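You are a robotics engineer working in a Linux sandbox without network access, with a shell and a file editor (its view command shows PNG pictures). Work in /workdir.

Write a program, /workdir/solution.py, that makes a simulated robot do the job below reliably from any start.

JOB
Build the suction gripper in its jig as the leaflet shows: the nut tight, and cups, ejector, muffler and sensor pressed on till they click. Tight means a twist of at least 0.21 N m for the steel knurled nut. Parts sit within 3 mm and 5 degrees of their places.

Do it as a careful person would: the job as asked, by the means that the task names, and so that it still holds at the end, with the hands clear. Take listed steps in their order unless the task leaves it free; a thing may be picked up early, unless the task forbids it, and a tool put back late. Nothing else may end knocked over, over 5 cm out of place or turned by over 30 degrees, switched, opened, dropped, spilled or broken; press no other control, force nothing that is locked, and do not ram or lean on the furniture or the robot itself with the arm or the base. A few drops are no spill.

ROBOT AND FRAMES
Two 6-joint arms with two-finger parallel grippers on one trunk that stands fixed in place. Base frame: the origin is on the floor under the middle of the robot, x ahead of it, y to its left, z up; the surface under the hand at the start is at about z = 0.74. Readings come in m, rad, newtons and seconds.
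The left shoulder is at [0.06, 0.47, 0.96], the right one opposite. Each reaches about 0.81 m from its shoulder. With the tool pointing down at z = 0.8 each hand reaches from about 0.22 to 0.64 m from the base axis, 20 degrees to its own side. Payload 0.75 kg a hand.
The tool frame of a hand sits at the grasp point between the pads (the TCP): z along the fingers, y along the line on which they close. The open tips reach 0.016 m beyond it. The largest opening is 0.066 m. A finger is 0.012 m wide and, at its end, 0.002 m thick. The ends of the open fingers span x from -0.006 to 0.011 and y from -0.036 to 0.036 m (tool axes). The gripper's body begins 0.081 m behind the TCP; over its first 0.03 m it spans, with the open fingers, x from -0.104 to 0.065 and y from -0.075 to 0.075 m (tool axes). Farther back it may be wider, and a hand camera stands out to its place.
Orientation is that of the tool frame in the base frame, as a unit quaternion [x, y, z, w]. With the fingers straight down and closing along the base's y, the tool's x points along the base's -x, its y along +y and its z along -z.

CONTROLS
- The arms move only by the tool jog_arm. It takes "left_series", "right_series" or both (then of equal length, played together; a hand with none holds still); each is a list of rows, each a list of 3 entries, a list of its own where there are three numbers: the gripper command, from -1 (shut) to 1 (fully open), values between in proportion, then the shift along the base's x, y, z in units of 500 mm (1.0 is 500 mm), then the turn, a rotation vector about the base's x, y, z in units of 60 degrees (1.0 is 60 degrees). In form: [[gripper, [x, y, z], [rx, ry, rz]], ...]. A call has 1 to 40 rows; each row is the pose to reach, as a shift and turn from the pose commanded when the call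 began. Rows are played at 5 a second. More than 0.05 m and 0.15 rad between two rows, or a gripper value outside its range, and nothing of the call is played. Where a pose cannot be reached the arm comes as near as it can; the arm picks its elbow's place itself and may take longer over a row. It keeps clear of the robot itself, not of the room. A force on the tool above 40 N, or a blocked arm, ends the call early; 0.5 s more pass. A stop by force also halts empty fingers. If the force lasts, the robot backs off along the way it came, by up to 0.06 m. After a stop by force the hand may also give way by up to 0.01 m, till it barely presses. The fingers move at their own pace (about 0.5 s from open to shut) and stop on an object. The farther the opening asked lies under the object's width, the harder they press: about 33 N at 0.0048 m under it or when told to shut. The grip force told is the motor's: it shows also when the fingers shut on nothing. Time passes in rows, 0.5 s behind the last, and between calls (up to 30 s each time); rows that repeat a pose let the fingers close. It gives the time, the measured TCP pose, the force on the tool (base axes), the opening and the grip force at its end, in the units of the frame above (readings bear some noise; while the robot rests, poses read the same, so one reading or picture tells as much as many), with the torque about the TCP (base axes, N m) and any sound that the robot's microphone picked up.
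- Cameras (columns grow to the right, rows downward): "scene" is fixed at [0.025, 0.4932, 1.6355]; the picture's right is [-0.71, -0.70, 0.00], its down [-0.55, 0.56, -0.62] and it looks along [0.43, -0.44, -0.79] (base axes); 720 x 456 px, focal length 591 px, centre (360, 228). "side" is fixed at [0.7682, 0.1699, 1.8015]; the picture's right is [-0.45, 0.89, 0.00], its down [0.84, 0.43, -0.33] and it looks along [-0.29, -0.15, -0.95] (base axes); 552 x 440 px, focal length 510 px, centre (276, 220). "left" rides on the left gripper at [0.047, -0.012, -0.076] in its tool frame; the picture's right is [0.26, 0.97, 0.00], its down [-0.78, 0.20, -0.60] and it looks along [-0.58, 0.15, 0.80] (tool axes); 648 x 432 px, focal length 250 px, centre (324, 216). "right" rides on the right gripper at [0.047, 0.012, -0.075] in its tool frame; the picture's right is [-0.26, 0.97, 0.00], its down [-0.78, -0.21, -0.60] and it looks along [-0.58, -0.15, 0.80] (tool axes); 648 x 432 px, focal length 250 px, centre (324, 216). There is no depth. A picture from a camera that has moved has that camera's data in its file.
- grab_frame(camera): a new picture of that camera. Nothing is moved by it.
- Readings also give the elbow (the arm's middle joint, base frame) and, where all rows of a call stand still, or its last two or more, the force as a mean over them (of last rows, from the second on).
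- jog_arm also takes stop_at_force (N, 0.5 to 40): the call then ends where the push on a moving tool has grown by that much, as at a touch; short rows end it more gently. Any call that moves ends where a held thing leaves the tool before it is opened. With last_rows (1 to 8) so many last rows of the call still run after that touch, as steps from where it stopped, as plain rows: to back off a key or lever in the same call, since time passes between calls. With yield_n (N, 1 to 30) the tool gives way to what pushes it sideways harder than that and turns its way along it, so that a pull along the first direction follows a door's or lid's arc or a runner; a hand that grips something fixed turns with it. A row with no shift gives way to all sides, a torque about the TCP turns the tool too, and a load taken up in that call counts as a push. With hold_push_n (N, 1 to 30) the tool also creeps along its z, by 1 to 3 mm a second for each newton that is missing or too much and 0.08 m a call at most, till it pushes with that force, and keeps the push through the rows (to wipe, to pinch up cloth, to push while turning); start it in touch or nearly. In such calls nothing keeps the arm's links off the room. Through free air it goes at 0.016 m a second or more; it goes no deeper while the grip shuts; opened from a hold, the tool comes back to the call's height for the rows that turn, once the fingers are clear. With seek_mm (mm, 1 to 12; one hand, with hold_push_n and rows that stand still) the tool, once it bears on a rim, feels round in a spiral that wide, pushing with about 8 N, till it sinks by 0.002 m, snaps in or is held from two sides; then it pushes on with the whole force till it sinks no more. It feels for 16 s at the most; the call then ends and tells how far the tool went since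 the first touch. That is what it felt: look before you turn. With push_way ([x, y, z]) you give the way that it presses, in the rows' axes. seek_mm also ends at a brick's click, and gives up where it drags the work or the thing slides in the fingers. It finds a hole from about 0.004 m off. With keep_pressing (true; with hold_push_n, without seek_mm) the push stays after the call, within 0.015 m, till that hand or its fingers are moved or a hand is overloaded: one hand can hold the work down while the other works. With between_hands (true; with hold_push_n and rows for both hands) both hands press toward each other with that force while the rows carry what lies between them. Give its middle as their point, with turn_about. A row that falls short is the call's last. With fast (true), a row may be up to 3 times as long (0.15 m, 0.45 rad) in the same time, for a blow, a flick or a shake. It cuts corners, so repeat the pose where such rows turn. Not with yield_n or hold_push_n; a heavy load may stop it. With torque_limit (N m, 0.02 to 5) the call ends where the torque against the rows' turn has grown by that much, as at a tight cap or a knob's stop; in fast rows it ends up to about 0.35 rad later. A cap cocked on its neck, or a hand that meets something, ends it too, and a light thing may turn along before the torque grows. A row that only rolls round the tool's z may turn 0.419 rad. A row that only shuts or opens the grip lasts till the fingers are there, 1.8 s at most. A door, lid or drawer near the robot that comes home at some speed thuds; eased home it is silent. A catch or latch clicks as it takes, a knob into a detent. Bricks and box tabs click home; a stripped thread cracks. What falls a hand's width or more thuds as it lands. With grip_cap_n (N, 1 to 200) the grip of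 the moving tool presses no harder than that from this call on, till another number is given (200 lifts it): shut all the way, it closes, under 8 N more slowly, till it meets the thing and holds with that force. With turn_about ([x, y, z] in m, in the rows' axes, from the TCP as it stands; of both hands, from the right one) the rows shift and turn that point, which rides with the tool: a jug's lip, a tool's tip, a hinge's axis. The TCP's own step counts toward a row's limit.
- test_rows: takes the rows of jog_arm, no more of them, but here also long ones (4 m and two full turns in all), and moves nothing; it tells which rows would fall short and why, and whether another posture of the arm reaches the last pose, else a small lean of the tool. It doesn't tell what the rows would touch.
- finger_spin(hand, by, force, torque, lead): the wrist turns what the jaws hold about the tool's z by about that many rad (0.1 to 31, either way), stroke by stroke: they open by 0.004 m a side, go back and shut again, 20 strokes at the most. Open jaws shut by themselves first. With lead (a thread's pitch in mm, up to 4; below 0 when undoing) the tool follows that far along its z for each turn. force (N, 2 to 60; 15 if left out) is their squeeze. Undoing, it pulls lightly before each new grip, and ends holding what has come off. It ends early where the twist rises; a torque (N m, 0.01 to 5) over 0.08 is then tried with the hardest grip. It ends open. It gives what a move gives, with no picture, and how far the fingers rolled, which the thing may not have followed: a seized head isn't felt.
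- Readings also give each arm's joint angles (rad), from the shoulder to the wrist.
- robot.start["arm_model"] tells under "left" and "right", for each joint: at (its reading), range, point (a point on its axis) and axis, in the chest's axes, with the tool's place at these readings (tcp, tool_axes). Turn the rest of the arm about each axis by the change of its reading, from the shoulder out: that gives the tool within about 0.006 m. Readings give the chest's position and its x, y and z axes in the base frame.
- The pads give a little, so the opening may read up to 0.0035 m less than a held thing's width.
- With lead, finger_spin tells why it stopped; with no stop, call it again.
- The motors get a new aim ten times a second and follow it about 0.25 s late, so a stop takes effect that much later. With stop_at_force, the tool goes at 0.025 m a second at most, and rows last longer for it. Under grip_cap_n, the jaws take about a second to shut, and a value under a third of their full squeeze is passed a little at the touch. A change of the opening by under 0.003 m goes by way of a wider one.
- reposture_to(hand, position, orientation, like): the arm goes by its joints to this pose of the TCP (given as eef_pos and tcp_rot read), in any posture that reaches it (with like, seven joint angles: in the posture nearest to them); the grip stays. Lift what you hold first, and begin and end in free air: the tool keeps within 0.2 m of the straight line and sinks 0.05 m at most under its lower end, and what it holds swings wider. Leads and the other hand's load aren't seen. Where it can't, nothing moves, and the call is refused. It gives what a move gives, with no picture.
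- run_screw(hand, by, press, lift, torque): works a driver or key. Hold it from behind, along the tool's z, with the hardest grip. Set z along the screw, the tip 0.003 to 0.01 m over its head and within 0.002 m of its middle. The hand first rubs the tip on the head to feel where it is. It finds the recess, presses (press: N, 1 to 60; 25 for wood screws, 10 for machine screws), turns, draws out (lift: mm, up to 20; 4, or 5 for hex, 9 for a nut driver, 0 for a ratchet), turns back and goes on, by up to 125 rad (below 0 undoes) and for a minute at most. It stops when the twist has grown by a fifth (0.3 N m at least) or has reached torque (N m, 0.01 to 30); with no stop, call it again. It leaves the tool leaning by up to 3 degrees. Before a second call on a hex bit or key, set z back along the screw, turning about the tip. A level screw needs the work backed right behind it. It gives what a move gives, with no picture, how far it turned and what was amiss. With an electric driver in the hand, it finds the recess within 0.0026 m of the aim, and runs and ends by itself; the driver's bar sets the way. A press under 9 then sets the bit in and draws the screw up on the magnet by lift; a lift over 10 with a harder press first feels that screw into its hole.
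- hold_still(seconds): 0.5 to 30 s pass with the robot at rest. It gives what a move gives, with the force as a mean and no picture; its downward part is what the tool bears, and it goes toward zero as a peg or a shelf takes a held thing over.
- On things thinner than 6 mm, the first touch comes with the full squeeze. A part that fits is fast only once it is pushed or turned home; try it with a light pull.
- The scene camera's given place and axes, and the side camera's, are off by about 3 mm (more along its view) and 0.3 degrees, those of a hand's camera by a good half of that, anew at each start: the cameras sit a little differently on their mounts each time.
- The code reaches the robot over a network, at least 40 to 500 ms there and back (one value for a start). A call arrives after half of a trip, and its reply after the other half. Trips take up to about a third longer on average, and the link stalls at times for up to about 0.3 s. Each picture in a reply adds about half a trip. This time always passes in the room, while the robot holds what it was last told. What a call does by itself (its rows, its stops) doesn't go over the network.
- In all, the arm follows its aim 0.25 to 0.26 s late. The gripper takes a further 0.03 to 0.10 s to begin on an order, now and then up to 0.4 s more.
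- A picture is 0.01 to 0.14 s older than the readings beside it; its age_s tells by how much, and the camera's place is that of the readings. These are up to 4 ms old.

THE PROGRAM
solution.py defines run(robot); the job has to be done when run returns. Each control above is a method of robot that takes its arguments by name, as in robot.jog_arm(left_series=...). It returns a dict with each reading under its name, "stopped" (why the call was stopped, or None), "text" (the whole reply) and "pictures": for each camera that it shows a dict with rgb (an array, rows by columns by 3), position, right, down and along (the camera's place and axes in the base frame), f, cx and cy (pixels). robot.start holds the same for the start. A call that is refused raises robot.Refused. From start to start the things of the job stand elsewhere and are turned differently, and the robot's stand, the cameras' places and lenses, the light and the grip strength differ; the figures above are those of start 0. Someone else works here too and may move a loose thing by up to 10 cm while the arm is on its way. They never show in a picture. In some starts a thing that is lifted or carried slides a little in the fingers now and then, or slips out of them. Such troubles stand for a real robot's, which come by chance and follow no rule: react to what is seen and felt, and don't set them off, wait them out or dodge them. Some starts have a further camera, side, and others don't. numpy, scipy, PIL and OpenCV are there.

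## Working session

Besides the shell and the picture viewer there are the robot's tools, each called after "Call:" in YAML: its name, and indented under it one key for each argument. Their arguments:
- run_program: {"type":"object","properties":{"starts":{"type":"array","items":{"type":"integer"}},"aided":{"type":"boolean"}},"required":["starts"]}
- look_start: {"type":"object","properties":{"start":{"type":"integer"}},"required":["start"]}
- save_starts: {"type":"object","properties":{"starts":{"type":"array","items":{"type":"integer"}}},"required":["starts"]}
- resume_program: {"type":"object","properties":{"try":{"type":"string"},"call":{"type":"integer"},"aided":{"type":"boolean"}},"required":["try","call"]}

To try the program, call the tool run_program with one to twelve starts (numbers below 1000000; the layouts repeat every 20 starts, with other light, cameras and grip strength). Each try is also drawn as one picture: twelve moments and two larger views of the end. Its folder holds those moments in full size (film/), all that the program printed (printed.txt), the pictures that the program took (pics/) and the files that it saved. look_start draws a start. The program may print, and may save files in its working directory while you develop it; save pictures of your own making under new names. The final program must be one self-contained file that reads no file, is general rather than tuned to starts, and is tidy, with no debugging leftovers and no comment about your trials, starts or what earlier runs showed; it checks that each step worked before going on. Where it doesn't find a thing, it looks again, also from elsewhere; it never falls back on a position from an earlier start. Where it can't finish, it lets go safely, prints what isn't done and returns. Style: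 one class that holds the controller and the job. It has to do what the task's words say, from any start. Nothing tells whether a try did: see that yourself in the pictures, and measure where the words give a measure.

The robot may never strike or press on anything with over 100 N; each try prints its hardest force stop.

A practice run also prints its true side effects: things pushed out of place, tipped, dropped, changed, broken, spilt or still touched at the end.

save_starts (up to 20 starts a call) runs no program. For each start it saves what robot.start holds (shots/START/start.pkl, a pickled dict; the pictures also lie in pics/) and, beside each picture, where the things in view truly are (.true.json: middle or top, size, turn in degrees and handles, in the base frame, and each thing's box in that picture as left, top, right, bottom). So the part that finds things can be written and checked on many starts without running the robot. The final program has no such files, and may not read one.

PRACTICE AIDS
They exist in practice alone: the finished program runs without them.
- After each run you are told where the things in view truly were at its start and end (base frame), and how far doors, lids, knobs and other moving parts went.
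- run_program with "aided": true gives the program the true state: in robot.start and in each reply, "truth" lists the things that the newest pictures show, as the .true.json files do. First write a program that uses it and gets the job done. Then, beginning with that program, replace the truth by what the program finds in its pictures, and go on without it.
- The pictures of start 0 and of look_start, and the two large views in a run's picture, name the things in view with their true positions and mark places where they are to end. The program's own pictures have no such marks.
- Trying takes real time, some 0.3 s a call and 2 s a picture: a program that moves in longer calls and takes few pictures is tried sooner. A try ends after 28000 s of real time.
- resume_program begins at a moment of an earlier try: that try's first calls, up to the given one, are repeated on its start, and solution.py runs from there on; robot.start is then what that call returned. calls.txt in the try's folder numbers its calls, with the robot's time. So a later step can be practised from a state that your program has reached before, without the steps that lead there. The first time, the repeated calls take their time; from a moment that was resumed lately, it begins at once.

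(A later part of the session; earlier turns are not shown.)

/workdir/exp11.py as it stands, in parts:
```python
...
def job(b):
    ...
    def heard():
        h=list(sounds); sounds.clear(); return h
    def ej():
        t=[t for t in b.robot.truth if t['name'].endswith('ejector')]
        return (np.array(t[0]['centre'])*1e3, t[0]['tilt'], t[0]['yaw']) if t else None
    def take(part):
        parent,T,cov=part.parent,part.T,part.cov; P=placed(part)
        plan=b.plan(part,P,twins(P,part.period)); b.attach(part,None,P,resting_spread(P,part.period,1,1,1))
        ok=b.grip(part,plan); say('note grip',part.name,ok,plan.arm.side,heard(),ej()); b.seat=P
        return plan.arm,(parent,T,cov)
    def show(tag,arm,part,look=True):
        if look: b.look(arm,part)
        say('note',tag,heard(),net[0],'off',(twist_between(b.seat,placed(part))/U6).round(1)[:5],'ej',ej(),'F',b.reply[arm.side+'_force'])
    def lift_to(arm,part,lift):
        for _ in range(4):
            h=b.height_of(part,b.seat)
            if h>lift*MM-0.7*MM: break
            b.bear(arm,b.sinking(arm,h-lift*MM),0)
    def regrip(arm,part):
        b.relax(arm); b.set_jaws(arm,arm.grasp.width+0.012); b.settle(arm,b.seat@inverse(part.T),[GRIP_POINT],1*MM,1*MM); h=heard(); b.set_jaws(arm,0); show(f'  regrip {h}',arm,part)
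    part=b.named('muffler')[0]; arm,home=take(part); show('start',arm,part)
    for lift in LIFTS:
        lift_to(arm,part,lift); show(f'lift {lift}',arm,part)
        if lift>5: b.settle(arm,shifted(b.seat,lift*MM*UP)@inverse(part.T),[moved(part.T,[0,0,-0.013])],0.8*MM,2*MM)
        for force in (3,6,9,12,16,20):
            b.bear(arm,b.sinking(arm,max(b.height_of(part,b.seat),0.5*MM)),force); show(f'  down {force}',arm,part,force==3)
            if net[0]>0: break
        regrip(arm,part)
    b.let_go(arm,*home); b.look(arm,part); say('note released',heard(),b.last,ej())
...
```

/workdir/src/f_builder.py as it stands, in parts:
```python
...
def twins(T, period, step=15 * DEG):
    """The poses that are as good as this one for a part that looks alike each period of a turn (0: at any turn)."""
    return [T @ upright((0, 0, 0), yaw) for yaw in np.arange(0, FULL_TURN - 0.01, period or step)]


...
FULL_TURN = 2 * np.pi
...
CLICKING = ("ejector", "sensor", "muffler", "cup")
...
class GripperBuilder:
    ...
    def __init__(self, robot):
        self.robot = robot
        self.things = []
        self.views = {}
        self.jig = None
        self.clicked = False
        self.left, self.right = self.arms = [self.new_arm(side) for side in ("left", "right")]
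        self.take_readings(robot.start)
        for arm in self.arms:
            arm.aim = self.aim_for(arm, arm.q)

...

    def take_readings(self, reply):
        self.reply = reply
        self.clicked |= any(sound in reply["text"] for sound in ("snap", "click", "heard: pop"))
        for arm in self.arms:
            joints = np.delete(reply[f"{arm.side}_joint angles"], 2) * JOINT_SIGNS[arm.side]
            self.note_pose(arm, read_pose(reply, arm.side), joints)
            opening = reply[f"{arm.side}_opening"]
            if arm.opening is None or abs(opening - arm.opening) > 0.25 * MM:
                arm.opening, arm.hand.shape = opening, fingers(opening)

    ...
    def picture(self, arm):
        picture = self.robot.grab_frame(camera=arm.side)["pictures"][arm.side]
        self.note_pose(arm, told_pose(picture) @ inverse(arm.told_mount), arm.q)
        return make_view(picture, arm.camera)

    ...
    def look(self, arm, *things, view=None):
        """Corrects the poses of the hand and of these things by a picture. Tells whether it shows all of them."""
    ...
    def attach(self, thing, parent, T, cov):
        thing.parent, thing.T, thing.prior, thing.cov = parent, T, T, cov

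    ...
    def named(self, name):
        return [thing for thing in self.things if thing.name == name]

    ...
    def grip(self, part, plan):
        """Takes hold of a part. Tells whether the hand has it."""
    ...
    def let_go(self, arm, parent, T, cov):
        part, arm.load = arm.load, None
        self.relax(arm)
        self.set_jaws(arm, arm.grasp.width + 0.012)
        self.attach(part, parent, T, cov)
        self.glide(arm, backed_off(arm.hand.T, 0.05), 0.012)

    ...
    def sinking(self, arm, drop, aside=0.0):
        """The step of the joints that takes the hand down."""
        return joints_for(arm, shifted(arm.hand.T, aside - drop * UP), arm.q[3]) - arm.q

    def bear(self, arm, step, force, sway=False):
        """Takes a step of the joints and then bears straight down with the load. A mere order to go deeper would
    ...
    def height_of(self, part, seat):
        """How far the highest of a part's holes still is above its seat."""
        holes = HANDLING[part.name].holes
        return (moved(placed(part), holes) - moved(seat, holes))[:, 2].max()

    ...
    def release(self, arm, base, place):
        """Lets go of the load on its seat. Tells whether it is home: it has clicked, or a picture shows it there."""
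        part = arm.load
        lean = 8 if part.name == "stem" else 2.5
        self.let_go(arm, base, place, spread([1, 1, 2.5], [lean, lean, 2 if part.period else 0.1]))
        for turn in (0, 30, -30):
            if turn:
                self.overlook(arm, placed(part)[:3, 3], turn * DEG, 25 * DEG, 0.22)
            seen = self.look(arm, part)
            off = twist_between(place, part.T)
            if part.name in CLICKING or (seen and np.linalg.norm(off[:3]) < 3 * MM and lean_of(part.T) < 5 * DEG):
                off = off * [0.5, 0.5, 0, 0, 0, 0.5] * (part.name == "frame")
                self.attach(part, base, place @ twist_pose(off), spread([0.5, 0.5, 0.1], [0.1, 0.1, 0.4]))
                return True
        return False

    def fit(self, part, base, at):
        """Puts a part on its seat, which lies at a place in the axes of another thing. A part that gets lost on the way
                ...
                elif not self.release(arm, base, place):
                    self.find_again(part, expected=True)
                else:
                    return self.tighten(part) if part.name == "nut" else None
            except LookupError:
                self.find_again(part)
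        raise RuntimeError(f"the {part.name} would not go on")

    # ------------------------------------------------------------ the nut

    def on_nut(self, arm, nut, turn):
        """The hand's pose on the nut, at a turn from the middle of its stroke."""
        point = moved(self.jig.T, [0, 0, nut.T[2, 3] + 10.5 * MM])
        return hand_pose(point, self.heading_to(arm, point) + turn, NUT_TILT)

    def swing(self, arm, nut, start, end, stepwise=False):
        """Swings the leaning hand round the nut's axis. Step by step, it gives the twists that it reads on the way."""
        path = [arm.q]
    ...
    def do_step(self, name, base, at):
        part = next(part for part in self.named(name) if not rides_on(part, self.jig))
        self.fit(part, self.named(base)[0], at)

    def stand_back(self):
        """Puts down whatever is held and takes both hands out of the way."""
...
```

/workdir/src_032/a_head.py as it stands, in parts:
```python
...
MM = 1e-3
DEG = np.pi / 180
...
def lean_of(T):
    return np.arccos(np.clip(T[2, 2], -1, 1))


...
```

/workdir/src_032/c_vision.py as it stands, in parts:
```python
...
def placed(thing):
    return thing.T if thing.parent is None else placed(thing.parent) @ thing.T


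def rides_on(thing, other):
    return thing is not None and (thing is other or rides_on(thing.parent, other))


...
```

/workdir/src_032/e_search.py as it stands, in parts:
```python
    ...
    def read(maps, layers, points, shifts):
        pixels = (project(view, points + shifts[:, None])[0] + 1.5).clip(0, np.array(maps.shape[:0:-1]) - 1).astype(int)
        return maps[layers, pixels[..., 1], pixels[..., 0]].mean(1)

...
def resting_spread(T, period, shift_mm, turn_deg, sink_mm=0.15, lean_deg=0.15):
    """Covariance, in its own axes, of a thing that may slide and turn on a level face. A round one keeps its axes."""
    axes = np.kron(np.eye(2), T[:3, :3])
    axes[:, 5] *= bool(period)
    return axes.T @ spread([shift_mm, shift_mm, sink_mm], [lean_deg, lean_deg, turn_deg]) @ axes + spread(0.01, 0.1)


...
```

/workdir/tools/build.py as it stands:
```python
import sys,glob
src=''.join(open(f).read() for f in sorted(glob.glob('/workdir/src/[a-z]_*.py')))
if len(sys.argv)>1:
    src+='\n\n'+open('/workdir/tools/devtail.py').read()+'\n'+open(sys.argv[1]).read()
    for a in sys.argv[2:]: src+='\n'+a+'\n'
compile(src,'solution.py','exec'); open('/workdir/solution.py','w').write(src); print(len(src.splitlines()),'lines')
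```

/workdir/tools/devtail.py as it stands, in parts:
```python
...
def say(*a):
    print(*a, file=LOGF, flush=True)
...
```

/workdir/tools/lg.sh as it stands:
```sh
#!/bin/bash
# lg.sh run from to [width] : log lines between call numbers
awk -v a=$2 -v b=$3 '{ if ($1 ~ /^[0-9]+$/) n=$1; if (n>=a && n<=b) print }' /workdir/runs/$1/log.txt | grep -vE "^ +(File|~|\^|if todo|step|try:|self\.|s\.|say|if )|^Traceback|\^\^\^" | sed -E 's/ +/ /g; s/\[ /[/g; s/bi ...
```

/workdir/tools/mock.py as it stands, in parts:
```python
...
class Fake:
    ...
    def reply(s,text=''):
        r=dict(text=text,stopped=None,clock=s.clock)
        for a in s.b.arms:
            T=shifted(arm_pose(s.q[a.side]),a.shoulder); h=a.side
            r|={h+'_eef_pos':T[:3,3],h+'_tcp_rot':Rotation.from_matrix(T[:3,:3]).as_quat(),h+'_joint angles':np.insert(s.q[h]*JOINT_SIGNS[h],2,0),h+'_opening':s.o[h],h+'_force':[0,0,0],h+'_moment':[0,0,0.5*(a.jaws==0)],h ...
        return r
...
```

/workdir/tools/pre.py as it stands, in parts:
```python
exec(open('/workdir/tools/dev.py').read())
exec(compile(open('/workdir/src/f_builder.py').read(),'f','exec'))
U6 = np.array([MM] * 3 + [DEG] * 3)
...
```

```bash
cd /workdir; grep -E "note" runs/035_start106/log.txt | sed -E 's/array//g; s/ +/ /g' | cut -c1-200
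```

```text
note grip muffler True left [] (([528., 82., 805.]), 0, -90.0)
note start [] 0 off [ 0. 0. -0.3 -0.4 -0.1] ej (([528., 82., 805.]), 0, -90.0) F [1.1, -1.1, -0.1]
note lift 4 [] 0 off [-0. -0. 3.3 -0.6 -0. ] ej (([528., 83., 808.]), 0, -90.0) F [3.7, -2.7, -6.8]
note down 3 [] 0 off [-0.5 -0.1 -0.5 -0.6 -0. ] ej (([528., 83., 804.]), 0, -89.0) F [-3.8, 1.9, 7.0]
note down 6 [] 0 off [ 0. 0. -0.6 -0.6 -0. ] ej (([528., 83., 804.]), 0, -90.0) F [5.2, -5.5, 10.4]
note down 9 [] 0 off [ 0. 0.2 -0.7 -0.6 -0. ] ej (([528., 83., 804.]), 0, -90.0) F [7.1, -6.0, 13.7]
note down 12 [] 0 off [-0.3 0.3 -0.8 -0.8 0. ] ej (([528., 83., 804.]), 1, -89.0) F [2.3, -0.4, 13.6]
note down 16 [] 0 off [-1. 0.3 -0.8 -1.2 0.2] ej (([528., 83., 804.]), 1, -89.0) F [16.4, -11.3, 18.5]
note down 20 [] 0 off [-6.2 0.3 -4.2 -1.6 1.4] ej (([527., 84., 804.]), 3, -89.0) F [15.4, -10.9, 17.6]
note regrip [] [] 0 off [ 0.6 -0.2 0. -0.6 0.2] ej (([528., 83., 806.]), 0, -89.0) F [2.3, -2.4, -0.1]
note lift 6 [] 0 off [ 1.6 0.5 6.7 -0.8 0.3] ej (([529., 82., 812.]), 1, -90.0) F [-4.3, 1.9, -6.7]
note down 3 [] 0 off [-0.2 0.1 -0.5 -0.7 0.9] ej (([528., 83., 805.]), 0, -90.0) F [-1.4, 1.6, 5.1]
note down 6 [] 0 off [ 0.6 0.2 -1.3 -0.7 0.7] ej (([528., 83., 804.]), 0, -90.0) F [6.4, -5.2, 11.3]
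note down 9 [] 0 off [ 0.9 0.3 -1.4 -0.7 0.7] ej (([529., 83., 804.]), 0, -90.0) F [5.2, -3.6, 13.4]
note down 12 [] 0 off [ 0.7 0.4 -1.4 -0.9 0.7] ej (([529., 83., 804.]), 1, -90.0) F [7.7, -6.4, 14.1]
note down 16 [] 0 off [-0.1 0.3 -1.6 -1. 0.9] ej (([529., 83., 804.]), 1, -90.0) F [16.7, -12.2, 19.3]
note down 20 [] 0 off [-4.3 0.3 -4.6 -1.4 2. ] ej (([528., 84., 804.]), 2, -90.0) F [9.0, -7.1, 18.9]
note regrip [] [] 0 off [-0.3 -0.5 -0.3 -0.1 0.2] ej (([528., 83., 805.]), 1, -90.0) F [-1.6, 1.9, 0.0]
note lift 8 [] 0 off [-0.1 0.5 8.8 0.1 -0.2] ej (([529., 83., 814.]), 1, -89.0) F [9.6, -7.4, -5.8]
note down 3 [] 0 off [-0.3 -0.2 0.2 0.2 -0.2] ej (([528., 83., 805.]), 1, -90.0) F [0.8, -0.7, 6.1]
note down 6 [] 0 off [-0.5 0.1 -0.6 0.2 -0.1] ej (([528., 83., 804.]), 1, -90.0) F [10.5, -6.0, 8.1]
note down 9 [] 0 off [-0.6 0.3 -0.7 0. -0.1] ej (([528., 83., 804.]), 1, -90.0) F [7.7, -6.5, 10.9]
note down 12 [] 0 off [-0.5 0.7 -0.9 -0.1 -0.1] ej (([528., 84., 804.]), 1, -89.0) F [13.9, -11.3, 14.3]
note down 16 [] 0 off [-2.1 0.9 -1.2 -0.3 0.2] ej (([528., 84., 804.]), 2, -89.0) F [16.3, -11.0, 14.9]
note down 20 [] 0 off [-9.3 0.4 -8.1 -0.6 1.8] ej (([527., 84., 804.]), 3, -89.0) F [9.9, -7.2, 15.9]
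note regrip [] [] 0 off [-0. 0.2 0.7 -0.2 -0.6] ej (([528., 83., 806.]), 0, -89.0) F [-0.8, 1.2, 0.0]
note lift 11 [] 0 off [ 2.2 0.9 9.4 0.5 -1.6] ej (([530., 82., 814.]), 1, -90.0) F [7.1, -5.5, -6.7]
note down 3 [] 0 off [-0.2 -0.1 0.4 0.1 -0.2] ej (([528., 83., 805.]), 1, -90.0) F [4.9, -2.8, 6.0]
note down 6 [] 0 off [-0.2 0.3 -0.5 0. -0.2] ej (([528., 83., 804.]), 0, -90.0) F [-1.5, 1.7, 8.6]
note down 9 [] 0 off [-0.7 0.5 -0.6 -0. -0.1] ej (([528., 83., 804.]), 0, -90.0) F [-1.2, 0.7, 10.7]
note down 12 [] 0 off [-1. 1. -0.9 -0.1 0. ] ej (([528., 83., 804.]), 1, -90.0) F [8.3, -5.6, 13.9]
note down 16 [] 0 off [-2.6 1.1 -1.6 -0.4 0.4] ej (([528., 84., 804.]), 2, -89.0) F [15.1, -11.4, 16.5]
```

```bash
cd /workdir; python3 - <<'EOF'
s=open('exp11.py').read()
a=s.index("    part=b.named('muffler')[0]")
s=s[:a]+'''    part=b.named('ejector')[0]; arm,home=take(part); show('start',arm,part)
    for lift in LIFTS:
        if lift: lift_to(arm,part,lift); show(f'lift {lift}',arm,part)
        for force in (3,7,12):
            b.bear(arm,b.sinking(arm,max(b.height_of(part,b.seat),0.5*MM)),force); show(f'  down {force}',arm,part,force==3)
            if net[0]>0: break
        if net[0]>0: break
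    b.let_go(arm,*home); b.look(arm,part); say('note released',heard(),b.last,ej())
    print('done')
LIFTS=[0,3,10]
'''
open('exp11.py','w').write(s)
EOF
python3 tools/build.py exp11.py "RESUME='/workdir/runs/032_start106/cp_963.pkl'" "WALL=1500"
```

```text
2155 lines
```

Call:
resume_program:
  try: "032_start106"
  call: 963
  aided: true

```text
start 106: the program ran to its end; ended at 2008 s after 15 calls; force stops 0; side effects: none; picture: runs/036_start106/film.png
truly, at the start (base frame, m): round tool flange middle [0.38, -0.101, 0.767], turned -61.0 degrees; orange gripper frame middle [0.615, -0.211, 0.761], turned -100.0 degrees; steel cup stem middle [0.592, 0.43, 0.779], turned -80.0 degrees; red spring sleeve middle [0.533, 0.42, 0.758], turned -80.0 degrees; steel cup stem middle [0.601, 0.376, 0.779], turned -80.0 degrees; red spring sleeve middle [0.542, 0.366, 0.758], turned -80.0 degrees; steel cup stem middle [0.611, 0.322, 0.779], turned -80.0 degrees; red spring sleeve middle [0.552, 0.312, 0.758], turned -80.0 degrees; steel cup stem middle [0.62, 0.268, 0.779], turned -80.0 degrees; red spring sleeve middle [0.561, 0.258, 0.758], turned -80.0 degrees; blue suction cup middle [0.474, 0.41, 0.764], turned -80.0 degrees; blue suction cup middle [0.483, 0.356, 0.764], turned -80.0 degrees; blue suction cup middle [0.492, 0.302, 0.764], turned -80.0 degrees; blue suction cup middle [0.502, 0.248, 0.764], turned -80.0 degrees; steel knurled nut middle [0.478, -0.178, 0.747], turned -104.0 degrees; black vacuum ejector middle [0.473, -0.259, 0.752], turned -104.0 degrees
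truly, at the end (base frame, m): round tool flange middle [0.535, 0.03, 0.777], turned 0.0 degrees; orange gripper frame middle [0.534, 0.031, 0.791], turned -90.0 degrees; red spring sleeve middle [0.486, 0.121, 0.802], turned -114.0 degrees; red spring sleeve middle [0.582, 0.121, 0.802], turned -105.0 degrees; red spring sleeve middle [0.504, -0.059, 0.802], turned -136.0 degrees; red spring sleeve middle [0.566, -0.059, 0.802], turned -100.0 degrees; blue suction cup middle [0.486, 0.12, 0.828], turned -120.0 degrees; blue suction cup middle [0.583, 0.121, 0.828], turned -89.0 degrees; blue suction cup middle [0.504, -0.06, 0.83], turned -135.0 degrees; blue suction cup middle [0.566, -0.06, 0.828], turned -135.0 degrees; steel knurled nut middle [0.535, 0.03, 0.799], turned 162.0 degrees; black vacuum ejector middle [0.528, 0.083, 0.805], turned -90.0 degrees; yellow vacuum sensor middle [0.535, -0.021, 0.805], turned -89.0 degrees; white exhaust muffler middle [0.54, 0.083, 0.826], turned 14.0 degrees; small black block middle [0.562, -0.4, 0.749], turned -89.0 degrees; black parts board middle [0.546, 0.339, 0.748], turned -80.0 degrees
done
calls 978
```

```bash
cd /workdir; grep -E "note|Error" runs/036_start106/log.txt | sed -E 's/array//g; s/ +/ /g' | cut -c1-200
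```

```text
note grip ejector True left ['snap'] (([528., 83., 805.]), 0, -90.0)
note start [] 1 off [ 0.3 -0.3 -0.4 0.1 0. ] ej (([528., 83., 805.]), 0, -90.0) F [-8.7, 10.2, -0.4]
note down 3 [] 1 off [ 0.1 -0.2 -0.5 0.1 -0. ] ej (([528., 83., 805.]), 0, -90.0) F [-15.8, 15.5, 5.2]
note released [] ('seen', 0.83, ([-0.1, -0.4, -0. , 0. , -0. , 0.3])) (([528., 83., 805.]), 0, -90.0)
```

```bash
cd /workdir; cat runs/0[23]*/log.txt | grep -oE "heard: [^']*" | sort | uniq -c | sort -rn | head -20; for r in 029_start10:777 032_start106:913; do R=${r%:*}; n=${r#*:}; echo "--- $R"; bash tools/lg.sh $R $((n-7)) $((n+4)) 175 | grep -vE "^ *[0-9]+ look|nudge|route"; done; bash tools/lg.sh 036_start106 963 975 150 | grep -E "#|jaws|glide|nudge"
```

```text
    184 heard: snap
     25 heard: thud
      9 heard: pop
      6 heard: snap, pop
      1 heard: thud, thud, thud
--- 029_start10
770 glide right by [4.12 7.54 -32.05] miss [0.96 0.31 3.39] qerr [-1. -5. -0. 1. -2. -3.] F [-3.7, -3.1, -2.6]
 cup ok [0.76] v1.0 moved [-0.15 0.09 0.16 0.2 -0.05 -0.] at [524.69 -58.82 832.17] true [504. -60. 848.] yaw -45.0 tilt 1 d [-20.64 -1.04 -0.17]
773 bear cup 2.4 [-1.6 1. 17.3] -> [-0.4 -0.6 9.7 0.2 0.1 -0.] F [-0.9, 1.0, 5.2] 
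 # 774 jog_arm None ['heard: snap']
774 bear cup 5.0 sway [-0.4 -0.6 9.7] -> [-4.6 0.8 1.7 0.2 1.1 0.1] F [0.3, 0.0, 5.5] CLICK
 cup ok [0.77] v1.0 moved [1.56 -0.01 0.13 -0.11 -3.49 0.03] at [521.18 -60.28 813.23] true [501. -62. 829.] yaw -45.0 tilt 3 d [-19.77 -1.19 -0.21]
note insert cup right True tries 1 end [-3. 0.9 1.2] lean 2.4 call 775
 # 777 jog_arm None ['heard: pop']
777 jaws 42.0 -> 42.2 force 0.0
778 glide right by [-7.17 -8.12 48.81] miss [0.83 -1.16 -4.01] qerr [-2. 8. -1. -2. 1. -1.] F [4.0, 3.5, -1.4]
 cup ok [0.88] v1.0 moved [0.13 0.22 1.12 -0.12 -0.17 -0.] at [523.74 -58.34 813.12] true [504. -60. 828.] yaw -45.0 tilt 0 d [-19.69 -1.64 -1.12]
note release cup True ('seen', 0.88, array([0.1, 0.2, 1.1, -0.1, -0.2, -0.]))
=== checkpoint 16 780 clock 1713.1 cpu 149 wall 2281
781 travel right tcp [363.79 -431.8 949.66] q [0.17 -0.24 2.21 0.04 1.19 0.23] miss [-0.21 0.69 -1.34] t 1718.2
--- 032_start106
 cup ok [0.77] v1.0 moved [-0.19 0.4 0.13 1.2 0.13 -0.01] at [494.56 -69.89 860.7] true [495.11 -68.97 876.] yaw -44.0 tilt 1 d [0.24 1.08 -0.7]
907 glide right by [6.94 7.63 -31.71] miss [1.62 -0.04 1.83] qerr [-2. -1. -3. -0. -1. -1.] F [8.4, 7.2, 0.9]
 cup ok [0.8] v1.0 moved [-0.06 0.15 0.09 0.35 -0.06 0.] at [503.1 -62.73 830.92] true [503.16 -62.02 847.] yaw -44.0 tilt 0 d [0.04 0.83 0.08]
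909 bear cup 2.4 [-0.6 -0.7 18.9] -> [-1.9 -0.5 5.8 0.4 0.5 0.1] F [-2.4, -3.2, 3.1] 
910 bear cup 4.0 [-1.9 -0.5 5.8] -> [-3.3 0.7 -2.1 0.4 0.7 0.2] F [-1.1, 0.0, 5.3] 
 cup ok [0.77] v1.0 moved [1.22 -0.43 5.03 -1.07 -3.16 0.07] at [501. -63.56 814.62] true [501.15 -63.01 830.] yaw -44.0 tilt 3 d [0.77 0.9 -0.6]
 # 912 jog_arm None ['heard: snap']
912 bear cup 5 [-2.7 0.2 2.6] -> [-2.3 1.3 0.9 -0.6 -2.7 0.2] F [11.0, 10.2, 9.8] CLICK
note insert cup right True tries 1 end [-2.3 1.3 0.9] lean 2.7 call 912
 # 913 jog_arm None ['heard: pop']
914 jaws 42.0 -> 42.3 force 0.1
915 glide right by [-8.31 -7.62 48.71] miss [-0.03 -0.26 -4.2] qerr [0. 8. -2. -2. 1. 1.] F [1.6, 1.3, -2.9]
 cup ok [0.87] v1.0 moved [-0.48 0.47 2.36 -0.12 0.2 0.] at [502.39 -61.78 814.36] true [503.16 -61.02 830.] yaw -45.0 tilt 0 d [0.76 0.7 -0.36]
note release cup True ('seen', 0.87, array([-0.5, 0.5, 2.4, -0.1, 0.2, 0.]))
=== checkpoint 16 917 clock 1903.4 cpu 288 wall 3492
966 glide left by [7.43 1.7 -53.02] miss [0.49 -0.76 2.52] qerr [-1. -3. -2. 1. 0. -3.] F [6.6, -6.8, 0.9]
968 glide left by [3.1 1.1 -24.2] miss [0.77 -0.56 -0.7] qerr [-0. 5. -6. 1. 0. -1.] F [14.7, -13.7, 0.3]
 # 970 jog_arm None ['heard: snap']
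970 jaws 0.0 -> 23.2 force 19.7
```

```bash
cd /workdir
python3 - <<'EOF'
p='src/f_builder.py'; s=open(p).read()
def rep(a,b):
    global s
    assert s.count(a)==1,(s.count(a),a); s=s.replace(a,b)
rep('''        self.clicked = False
        self.left, self.right''','''        self.clicked = False
        self.catches = 0
        self.left, self.right''')
rep('''    def take_readings(self, reply):
        self.reply = reply
        self.clicked |= any(sound in reply["text"] for sound in ("snap", "click", "heard: pop"))
''','''    def listen(self, reply):
        """Keeps count of the catches that hold: one takes with a snap or a click, and springs open with a pop."""
        sounds = " ".join(line.partition("heard:")[2] for line in reply["text"].splitlines())
        taken = sounds.count("snap") + sounds.count("click")
        self.clicked |= taken > 0
        self.catches += taken - sounds.count("pop")

    def take_readings(self, reply):
        self.reply = reply
        self.listen(reply)
''')
rep('''        picture = self.robot.grab_frame(camera=arm.side)["pictures"][arm.side]
''','''        reply = self.robot.grab_frame(camera=arm.side)
        picture = reply["pictures"][arm.side]
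        self.listen(reply)
''')
rep('''            if part.name in CLICKING or (seen and np.linalg.norm(off[:3]) < 3 * MM and lean_of(part.T) < 5 * DEG):
''','''            caught = part.name in CLICKING and not self.open_catches()
            if caught or (seen and np.linalg.norm(off[:3]) < 3 * MM and lean_of(part.T) < 5 * DEG):
''')
rep('''    # ------------------------------------------------------------ the nut
''','''    # ------------------------------------------------------------ the catches

    def pressed_on(self):
        return [thing for thing in self.things if thing.name in CLICKING and rides_on(thing, self.jig)]

    def open_catches(self):
        return max(0, len(self.pressed_on()) - self.catches)

    def press_again(self, part):
        """Takes hold of a part that lies on its seat and bears down on it."""
        home, seat = (part.parent, part.prior, part.cov), placed(part.parent) @ part.prior
        self.attach(part, None, seat, resting_spread(seat, part.period == FULL_TURN, 1, 1, 1.5, 1))
        plan = self.plan(part, seat, twins(seat, part.period))
        with contextlib.suppress(LookupError):
            if np.isfinite(plan.cost) and self.grip(part, plan):
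                for force in (4, 7):
                    self.bear(plan.arm, self.sinking(plan.arm, 1 * MM), force)
                    if self.catches > len(self.pressed_on()):
                        break
                self.let_go(plan.arm, *home)
        self.attach(part, *home)

    def secure(self, last):
        """Presses parts on again till every catch holds, beginning where the hand last worked."""
        suspects = sorted(self.pressed_on(), key=lambda part: np.linalg.norm((placed(part) - placed(last))[:2, 3]))
        if last.parent in suspects:
            suspects[:2] = last.parent, last
        for part in suspects[:2] + suspects * 2:
            if self.open_catches():
                self.press_again(part)

    # ------------------------------------------------------------ the nut
''')
rep('''        self.fit(part, self.named(base)[0], at)
''','''        self.fit(part, self.named(base)[0], at)
        self.secure(part)
''')
open(p,'w').write(s)
EOF
grep -n "def rides_on" -A6 src/c_vision.py; grep -n "^def body" -A8 src/c_vision.py; cat tools/t_search.py tools/ts.sh; cat tools/pre.py
```

```text
94:def rides_on(thing, other):
95-    return thing is not None and (thing is other or rides_on(thing.parent, other))
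96-
97-
98-def make_view(picture, camera):
99-    image = picture["rgb"].astype(np.float32)
100-    return SimpleNamespace(image=image, camera=camera, f=picture["f"], likeness=None,
85:def body(shape, T, cov=None, parent=None, name=""):
86-    """Solids at a pose T in their parent's axes (or the room's), which is uncertain by cov in their own."""
87-    return SimpleNamespace(shape=shape, T=T, cov=cov, parent=parent, name=name)
88-
89-
90-def placed(thing):
91-    return thing.T if thing.parent is None else placed(thing.parent) @ thing.T
92-
93-
exec(open('/workdir/tools/drops.py').read())
import sys,time,os
def builder(r):
    b=GripperBuilder.__new__(GripperBuilder); b.things=list(r['things']); b.jig=r['jig']
    part=b.add(r['name']); return b,part
def truth_err(r,T,view):
    S=SHAPES[r['name']]; c=np.vstack([p.corners for p in S]+[np.zeros(3)]); mid=moved(T,(c.min(0)+c.max(0))/2)
    ts=[t for v in r['vs'] for t in v.truth if t['name'].split()[-1]==r['name']]
    if not ts: return None
    t=min(ts,key=lambda t:np.linalg.norm(moved(r['to_mine'],t['centre'])-mid))
    return (mid-moved(r['to_mine'],t['centre']))*1e3,t['tilt']
def draw(view,part,T,known,size=(90,70,2)):
    b=body(part.shape,T); e=visible_edges(view,[b],known); px=edge_pixels(view,e)[1]
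    c=project(view,moved(T,[0,0,0.015]))[0]; w,h,z=size
    if part.name=='frame': w,h,z=w*4,h*4,z/4
    x0=int(np.clip(c[0]-w/2,0,view.image.shape[1]-w));y0=int(np.clip(c[1]-h/2,0,view.image.shape[0]-h))
    im=view.image[y0:y0+h,x0:x0+w]; im=cv2.resize(np.clip(im*min(2.5,115/im.mean()),0,255).astype(np.uint8)[...,::-1],None,fx=z,fy=z,interpolation=cv2.INTER_CUBIC)
    for p in px[::2]: cv2.circle(im,tuple(((p-[x0,y0]+0.5)*z).astype(int)),0,(0,255,0),-1)
    return im[::-1,::-1].copy()
if __name__=='__main__':
    out=[]
    for f in drop_files()[int(sys.argv[1])::2]:
        r=load_drop(f)
        if len(sys.argv)>2 and r['name'] not in sys.argv[2:] and r['tag'] not in sys.argv[2:]: continue
        b,part=builder(r); t0=time.time()
        res=b.match(r['vs'][0],part,((0.22,0.70),(-0.56,0.58))) if not os.environ.get('FAST') else pickle.load(open(f'/tmp/id_{r["tag"]}.pkl','rb'))['res']; t1=time.time()
        s=''
        for m,T in res[:3]:
            e=truth_err(r,T,None); s+=f" {m:.2f}{'?' if e is None else '*' if np.linalg.norm(e[0])<12 else '-'}"
        spot=r.get('spot',r['drop'][:3,3]) if r['name'] not in('muffler','sensor') or not res else res[0][1][:3,3]
        m,T=b.identify(r['vs'][1:],part,spot); e=truth_err(r,T,None) if T is not None else None
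        print(r['tag'].ljust(7),r['name'].ljust(7),s,f'| {m:.2f}','lean %.0f'%(lean_of(T)/DEG) if T is not None else '','' if e is None else f'true {e[1]} err {e[0].round(0)}',"margin %.2f"%(max([f[0] for f in b.fits[1:] if f[2][:3,2]@T[:3,2]<0.8]+[0])/max(f[0] for f in b.fits)) if T is not None else '',flush=True)
        pickle.dump(dict(res=res,m=m,T=T),open(f'/tmp/id_{r["tag"]}.pkl','wb'))
export OMP_NUM_THREADS=1; (timeout 560 python3 tools/t_search.py 0 "$@" > /tmp/s0.txt 2>&1 & timeout 560 python3 tools/t_search.py 1 "$@" > /tmp/s1.txt 2>&1; wait); sort -k2,2 -k1,1n /tmp/s0.txt /tmp/s1.txt | sed -E 's/ +/ /g; s/\[ /[/; s/\. / /g; s/\.\]/]/'
exec(open('/workdir/tools/dev.py').read())
exec(compile(open('/workdir/src/f_builder.py').read(),'f','exec'))
U6 = np.array([MM] * 3 + [DEG] * 3)
def load(run,n,reshape=True):
    "builder, arm, things, view as they were just before look n"
    p=pickle.load(open(f'/workdir/runs/{run}/pre_{n}.pkl','rb'))
    b=GripperBuilder.__new__(GripperBuilder); b.__dict__.update(p['state'])
    if reshape:
        for t in b.things: t.shape=SHAPES[t.name]
    arm=getattr(b,p['side']); return b,arm,[b.things[k] for k in p['things']],make_view(p['pic'],arm.camera)
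def raw(view,centre,w,h,zoom):
    x0=int(np.clip(centre[0]-w/2,0,view.image.shape[1]-w));y0=int(np.clip(centre[1]-h/2,0,view.image.shape[0]-h))
    im=view.image[y0:y0+h,x0:x0+w]; im=np.clip(im*min(2.5,115/im.mean()),0,255).astype(np.uint8)[::-1,::-1,::-1]
    return cv2.resize(im,None,fx=zoom,fy=zoom,interpolation=cv2.INTER_CUBIC)
```

```bash
cd /workdir; sed -n 95,346p src/c_vision.py
```

```text
    return thing is not None and (thing is other or rides_on(thing.parent, other))


def make_view(picture, camera):
    image = picture["rgb"].astype(np.float32)
    return SimpleNamespace(image=image, camera=camera, f=picture["f"], likeness=None,
                           centre=np.array([picture["cx"], picture["cy"]]) - 0.5,
                           light=cv2.GaussianBlur(image.mean(2), (0, 0), 3.0) + 0.25 * float(image.mean()))


def project(view, points):
    local = moved(inverse(placed(view.camera)), points)
    depth = np.maximum(local[..., 2:], 1e-4)
    return view.centre + view.f * local[..., :2] / depth, depth[..., 0]


def sight_lines(view, pixels):
    local = np.c_[(np.reshape(pixels, (-1, 2)) - view.centre) / view.f, np.ones(np.size(pixels) // 2)]
    return unit(local) @ placed(view.camera)[:3, :3].T


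def on_level(view, pixels, z):
    eye, lines = placed(view.camera)[:3, 3], sight_lines(view, pixels)
    return eye + lines * ((z - eye[2]) / np.minimum(lines[:, 2], -1e-3))[:, None]


def inside(view, pixels, margin=4):
    height, width = view.image.shape[:2]
    return np.all((pixels > margin) & (pixels < [width - 1 - margin, height - 1 - margin]), axis=-1)


def sample(image, pixels):
    grid = pixels.astype(np.float32)
    grid = grid if grid.ndim == 3 else grid[:, None]
    values = cv2.remap(image, grid, None, cv2.INTER_LINEAR, borderMode=cv2.BORDER_REPLICATE)
    return values if pixels.ndim == 3 else values[:, 0]


def cast(eye, lines, bodies):
    """Distance, stuff and surface normal of what each sight line meets first. Upright brass mirrors the bench and
    looks like steel."""
    depth, normal = np.full(len(lines), np.inf), np.tile(UP, (len(lines), 1))
    near_mat = (lines[:, 2] < 0) & (np.hypot(lines[:, 0], lines[:, 1]) * (eye[2] - 0.74) < -0.22 * lines[:, 2])
    stuff = np.where(near_mat | (lines[:, 2] < -0.5), STUFF["mat"], STUFF["room"])
    for thing in bodies:
        T = placed(thing)
        origin, local = moved(inverse(T), eye), lines @ T[:3, :3]
        for part in thing.shape:
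            offset = part.middle - origin
            near = np.flatnonzero(offset @ offset - (local @ offset) ** 2 < part.radius ** 2)
            if len(near) == 0:
                continue
            slope = local[near] @ part.planes[:, :3].T
            reach = -(part.planes[:, :3] @ origin + part.planes[:, 3]) / np.where(slope == 0, 1e-12, slope)
            entries = np.where(slope < 0, reach, -np.inf)
            entry = entries.max(1)
            hit = (entry > 0) & (entry < np.where(slope >= 0, reach, np.inf).min(1)) & (entry < depth[near])
            depth[near[hit]] = entry[hit]
            stuff[near[hit]] = STUFF["steel"] if part.stuff == STUFF["brass"] and T[2, 2] > 0.6 else part.stuff
            normal[near[hit]] = part.planes[entries[hit].argmax(1), :3] @ T[:3, :3].T
    return depth, stuff, normal


def edge_pixels(view, edges):
    """Where the edge samples lie in the room and in the picture, their normals there, and their lengths."""
    points, ends = np.empty((2, len(edges.points), 3))
    for k, thing in enumerate(edges.bodies):
        own, T = edges.owner == k, placed(thing)
        points[own], ends[own] = moved(T, edges.points[own]), moved(T, edges.points[own] + 0.1 * edges.steps[own])
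    pixels = project(view, points)[0]
    along = (project(view, ends)[0] - pixels) * 10
    return points, pixels, unit(along)[:, ::-1] * [1, -1], np.linalg.norm(along, axis=1)


def evenly(weights, count):
    """So many indices, each drawn in proportion to its weight."""
    return np.searchsorted(np.cumsum(weights), (np.arange(count) + 0.5) / count * np.sum(weights))


def keep_edges(edges, chosen):
    for key, value in vars(edges).items():
        if isinstance(value, np.ndarray):
            setattr(edges, key, value[chosen])


def visible_edges(view, bodies, others):
    """The edges of the bodies that should show, each with the change of colour to expect across it."""
    eye = placed(view.camera)[:3, 3]
    found = []
    for k, thing in enumerate(bodies):
        local_eye = moved(inverse(placed(thing)), eye)
        for part in thing.shape:
            found.append((part.points, part.steps, k))
            if part.lathe is not None:
                found.append((*outline(part.lathe, local_eye), k))
    edges = SimpleNamespace(bodies=bodies, points=np.vstack([f[0] for f in found]),
                            steps=np.vstack([f[1] for f in found]),
                            owner=np.concatenate([np.full(len(f[0]), f[2]) for f in found]))
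    points, pixels, _, _ = edge_pixels(view, edges)
    keep_edges(edges, inside(view, pixels) & (project(view, points)[1] > 0.02))
    scene = list(bodies) + [b for b in others if not any(b is own for own in bodies)]
    points = edge_pixels(view, edges)[0]
    keep_edges(edges, cast(eye, unit(points - eye), scene)[0] > np.linalg.norm(points - eye, axis=1) - 0.8 * MM)
    points, pixels, normals, lengths = edge_pixels(view, edges)
    sides = [cast(eye, sight_lines(view, pixels + side * normals), scene) for side in (-0.9, 0.9, -2.5, 2.5)]
    (depth_a, a, normal_a), (depth_b, b, normal_b) = sides[:2]
    crease = (np.sum(normal_a * normal_b, 1) < 0.8) | (np.abs(np.minimum(depth_a, 9) - np.minimum(depth_b, 9)) > 0.012)
    change = RGB[b] - RGB[a]
    vivid = VIVID[a] | VIVID[b]
    change -= change.mean(1, keepdims=True) * np.where(vivid | (np.abs(change.mean(1)) < 42), 0.92, 0.0)[:, None]
    grey_pair = ~vivid & (np.ptp(change, axis=1) < 10) & (np.abs(change.mean(1)) < 10)
    darkest = (a == STUFF["black"]) | (b == STUFF["black"])
    change[darkest & ~vivid] = np.where(a == STUFF["black"], 1.0, -1.0)[darkest & ~vivid, None]
    edges.signed = (a != b) & (vivid | darkest | ~(FICKLE[a] | FICKLE[b] | grey_pair))
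    edges.filter = np.where(edges.signed[:, None], unit(change), 3 ** -0.5)
    crowded = (sides[2][1] != a) | (sides[3][1] != b)
    edges.weight = np.minimum(lengths / 3, 1) * np.where(a == b, 0.3, 1) * np.where(crowded, 0.4, 1)
    edges.outer = a != b
    distance = np.linalg.norm(points - eye, axis=1)
    by_finger = np.any([(side[1] == STUFF["finger"]) & ((side[0] < distance) | ~vivid) for side in sides], axis=0)
    keep_edges(edges, ((a != b) | (crease & (a != STUFF["black"]))) & ~by_finger)
    return edges


def contrast(edges, slopes, light):
    """How strongly the colour slopes (samples x places x rgb) look like the expected edges."""
    along = np.einsum("npc,nc->np", slopes, edges.filter)
    return np.where(edges.signed[:, None], along, np.linalg.norm(slopes, axis=2)) / light


def pixel_jacobian(view, edges, points, free):
    """How the samples move in the picture (samples x 2 x 6 per free body) as the free bodies shift and turn."""
    C = placed(view.camera)
    local = moved(inverse(C), points)
    lens = np.zeros((len(points), 2, 3))
    lens[:, 0, 0] = lens[:, 1, 1] = 1
    lens[:, :, 2] = -local[:, :2] / local[:, 2:]
    lens = (lens * (view.f / local[:, 2])[:, None, None]) @ C[:3, :3].T
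    blocks = []
    for thing in free:
        T = placed(thing)
        sign = np.array([rides_on(b, thing) for b in edges.bodies], float)[edges.owner] - rides_on(view.camera, thing)
        shift = lens @ T[:3, :3] * sign[:, None, None]
        blocks += [shift, np.cross(moved(inverse(T), points)[:, None], shift)]
    return np.concatenate(blocks, axis=2)


def nearest_edges(view, edges, pixels, normals, doubt):
    """For each sample the offset (pixels, along its normal) and strength of the likeliest edge in the picture."""
    span = int(np.clip(np.ceil(2.5 * doubt.max()), 3, 14))
    offsets = np.arange(-span - 1, span + 1.1, 0.5)
    places = pixels[:, None] + offsets[:, None] * normals[:, None]
    sideways = normals[:, None, ::-1] * [1, -1]
    profile = sum(sample(view.image, places + k * sideways) for k in (-1, 0, 1)) / 3
    strength = contrast(edges, (profile[:, 3:] - profile[:, :-3]) / 1.5, sample(view.light, pixels)[:, None])
    strength = (strength[:, 1:] + strength[:, :-1]) / 2
    before, here, after, offsets = strength[:, :-2], strength[:, 1:-1], strength[:, 2:], offsets[3:-3]
    merit = np.where((here >= before) & (here > after) & (here > 0), np.abs(here) ** 0.7, 0)
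    merit = merit * np.exp(-0.5 * (offsets / doubt[:, None]) ** 2)
    rows, best = np.arange(len(pixels)), merit.argmax(1)
    before, here, after = before[rows, best], here[rows, best], after[rows, best]
    fine = np.clip(0.25 * (before - after) / np.minimum(before - 2 * here + after, -1e-9), -0.25, 0.25)
    return offsets[best] + fine, np.where(merit[rows, best] > 0, here, 0)


def prior_information(free):
    information = np.zeros((6 * len(free),) * 2)
    for k, thing in enumerate(free):
        information[6 * k:6 * k + 6, 6 * k:6 * k + 6] = np.linalg.inv(thing.cov + 1e-13 * np.eye(6))
    return information


def refine(sightings, free, priors, doubts):
    """Pulls the free bodies to where their edges lie on those of the pictures; gives the joint covariance."""
    prior = prior_information(free)
    for doubt in doubts:
        hessian = prior.copy()
        pull = prior @ np.concatenate([twist_between(b.T, T) for b, T in zip(free, priors)])
        for view, edges in sightings:
            if len(edges.points) == 0:
                continue
            points, pixels, normals, _ = edge_pixels(view, edges)
            offset, strength = nearest_edges(view, edges, pixels, normals, np.full(len(pixels), doubt + 0.6))
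            clear = strength ** 2 / (strength ** 2 + 0.035 ** 2) * inside(view, pixels, 2)
            weight = edges.weight * clear / (1 + (offset / doubt) ** 2) / max(1.2, doubt) ** 2
            J = np.einsum("nk,nkj->nj", normals, pixel_jacobian(view, edges, points, free))
            hessian += J.T @ (J * weight[:, None])
            pull += J.T @ (weight * offset)
            edges.offset, edges.match = offset, clear * np.exp(-0.5 * (offset / 0.9) ** 2)
        step = np.linalg.solve(hessian, pull)
        for k, thing in enumerate(free):
            thing.T = thing.T @ twist_pose(step[6 * k:6 * k + 6])
    return np.linalg.inv(hessian)


def coarse_guesses(view, edges, free, count):
    """The best few steps of the free bodies, from a grid over the ways in which their edges may be displaced."""
    few = SimpleNamespace(**vars(edges))
    keep_edges(few, evenly(edges.weight * np.where(edges.signed, 1, 0.5), 220))
    points, pixels, normals, _ = edge_pixels(view, few)
    root = np.linalg.cholesky(np.linalg.inv(prior_information(free)))
    J = pixel_jacobian(view, few, points, free) @ root
    _, sizes, ways = np.linalg.svd(np.einsum("nk,nkj->nj", normals, J) / np.sqrt(len(pixels)), full_matrices=False)
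    pitch = 1.0
    while np.prod(2 * np.floor(2.8 * sizes[:4] / pitch) + 1) > 6000:
        pitch *= 1.15
    halves = np.floor(2.8 * sizes[:4] / pitch)
    axes = [np.arange(-n, n + 1) * pitch / max(size, 1e-9) for n, size in zip(halves, sizes)]
    grid = np.stack(np.meshgrid(*axes, indexing="ij"), -1).reshape(-1, 4)
    grid = grid[np.linalg.norm(grid, axis=1) < 3.3]
    blur = round(max(0.8, 0.6 * pitch), 1)
    smooth = cv2.GaussianBlur(view.image, (0, 0), blur)
    places = pixels[:, None] + np.einsum("nkj,gj->ngk", J @ ways[:4].T, grid)
    slopes = sum(sample(cv2.Sobel(smooth, cv2.CV_32F, 1 - k, k, scale=0.125), places) * normals[:, k, None, None]
                 for k in (0, 1))
    strength = contrast(few, slopes, sample(view.light, places)) * np.hypot(blur, 1) * inside(view, places, 1)
    merit = np.tanh(np.maximum(strength, -0.02) / 0.12).mean(0) - 0.004 * np.sum(grid ** 2, 1)
    guesses = []
    while len(guesses) < count and merit.max() > -1:
        best = grid[merit.argmax()]
        guesses.append(root @ ways[:4].T @ best)
        merit[np.linalg.norm((grid - best) * sizes[:4], axis=1) < max(2.5, 1.8 * pitch)] = -1
    return guesses, pitch


def support(edges, thing=None):
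    """The share of a body's expected outline that the picture bears out, and how much of it there is."""
    weight = edges.weight * np.where(edges.outer, 1, 0.3)
    if thing is not None:
        weight = weight * np.array([b is thing for b in edges.bodies])[edges.owner]
    total = weight.sum()
    return (float(weight @ edges.match / total) if total > 0 else 0.0), float(total)


def align(view, bodies, free, others, count=4):
    """Searches the free bodies' uncertainty for the poses at which the picture shows these bodies best."""
    priors = [b.T for b in free]
    edges = visible_edges(view, bodies, others)
    if edges.weight.sum() < 4:
        return 0.0
    guesses, pitch = coarse_guesses(view, edges, free, count)
    information, results = prior_information(free), []
    for guess in guesses:
        for k, thing in enumerate(free):
            thing.T = priors[k] @ twist_pose(guess[6 * k:6 * k + 6])
        refine([(view, edges)], free, priors, np.geomspace(max(1.2, pitch), 0.7, 7))
        step = np.concatenate([twist_between(T, b.T) for b, T in zip(free, priors)])
        results.append((support(edges)[0] - 0.004 * step @ information @ step, [b.T for b in free]))
    merit, poses = max(results, key=lambda result: result[0])
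    for thing, T in zip(free, poses):
        thing.T = T
    return merit
```

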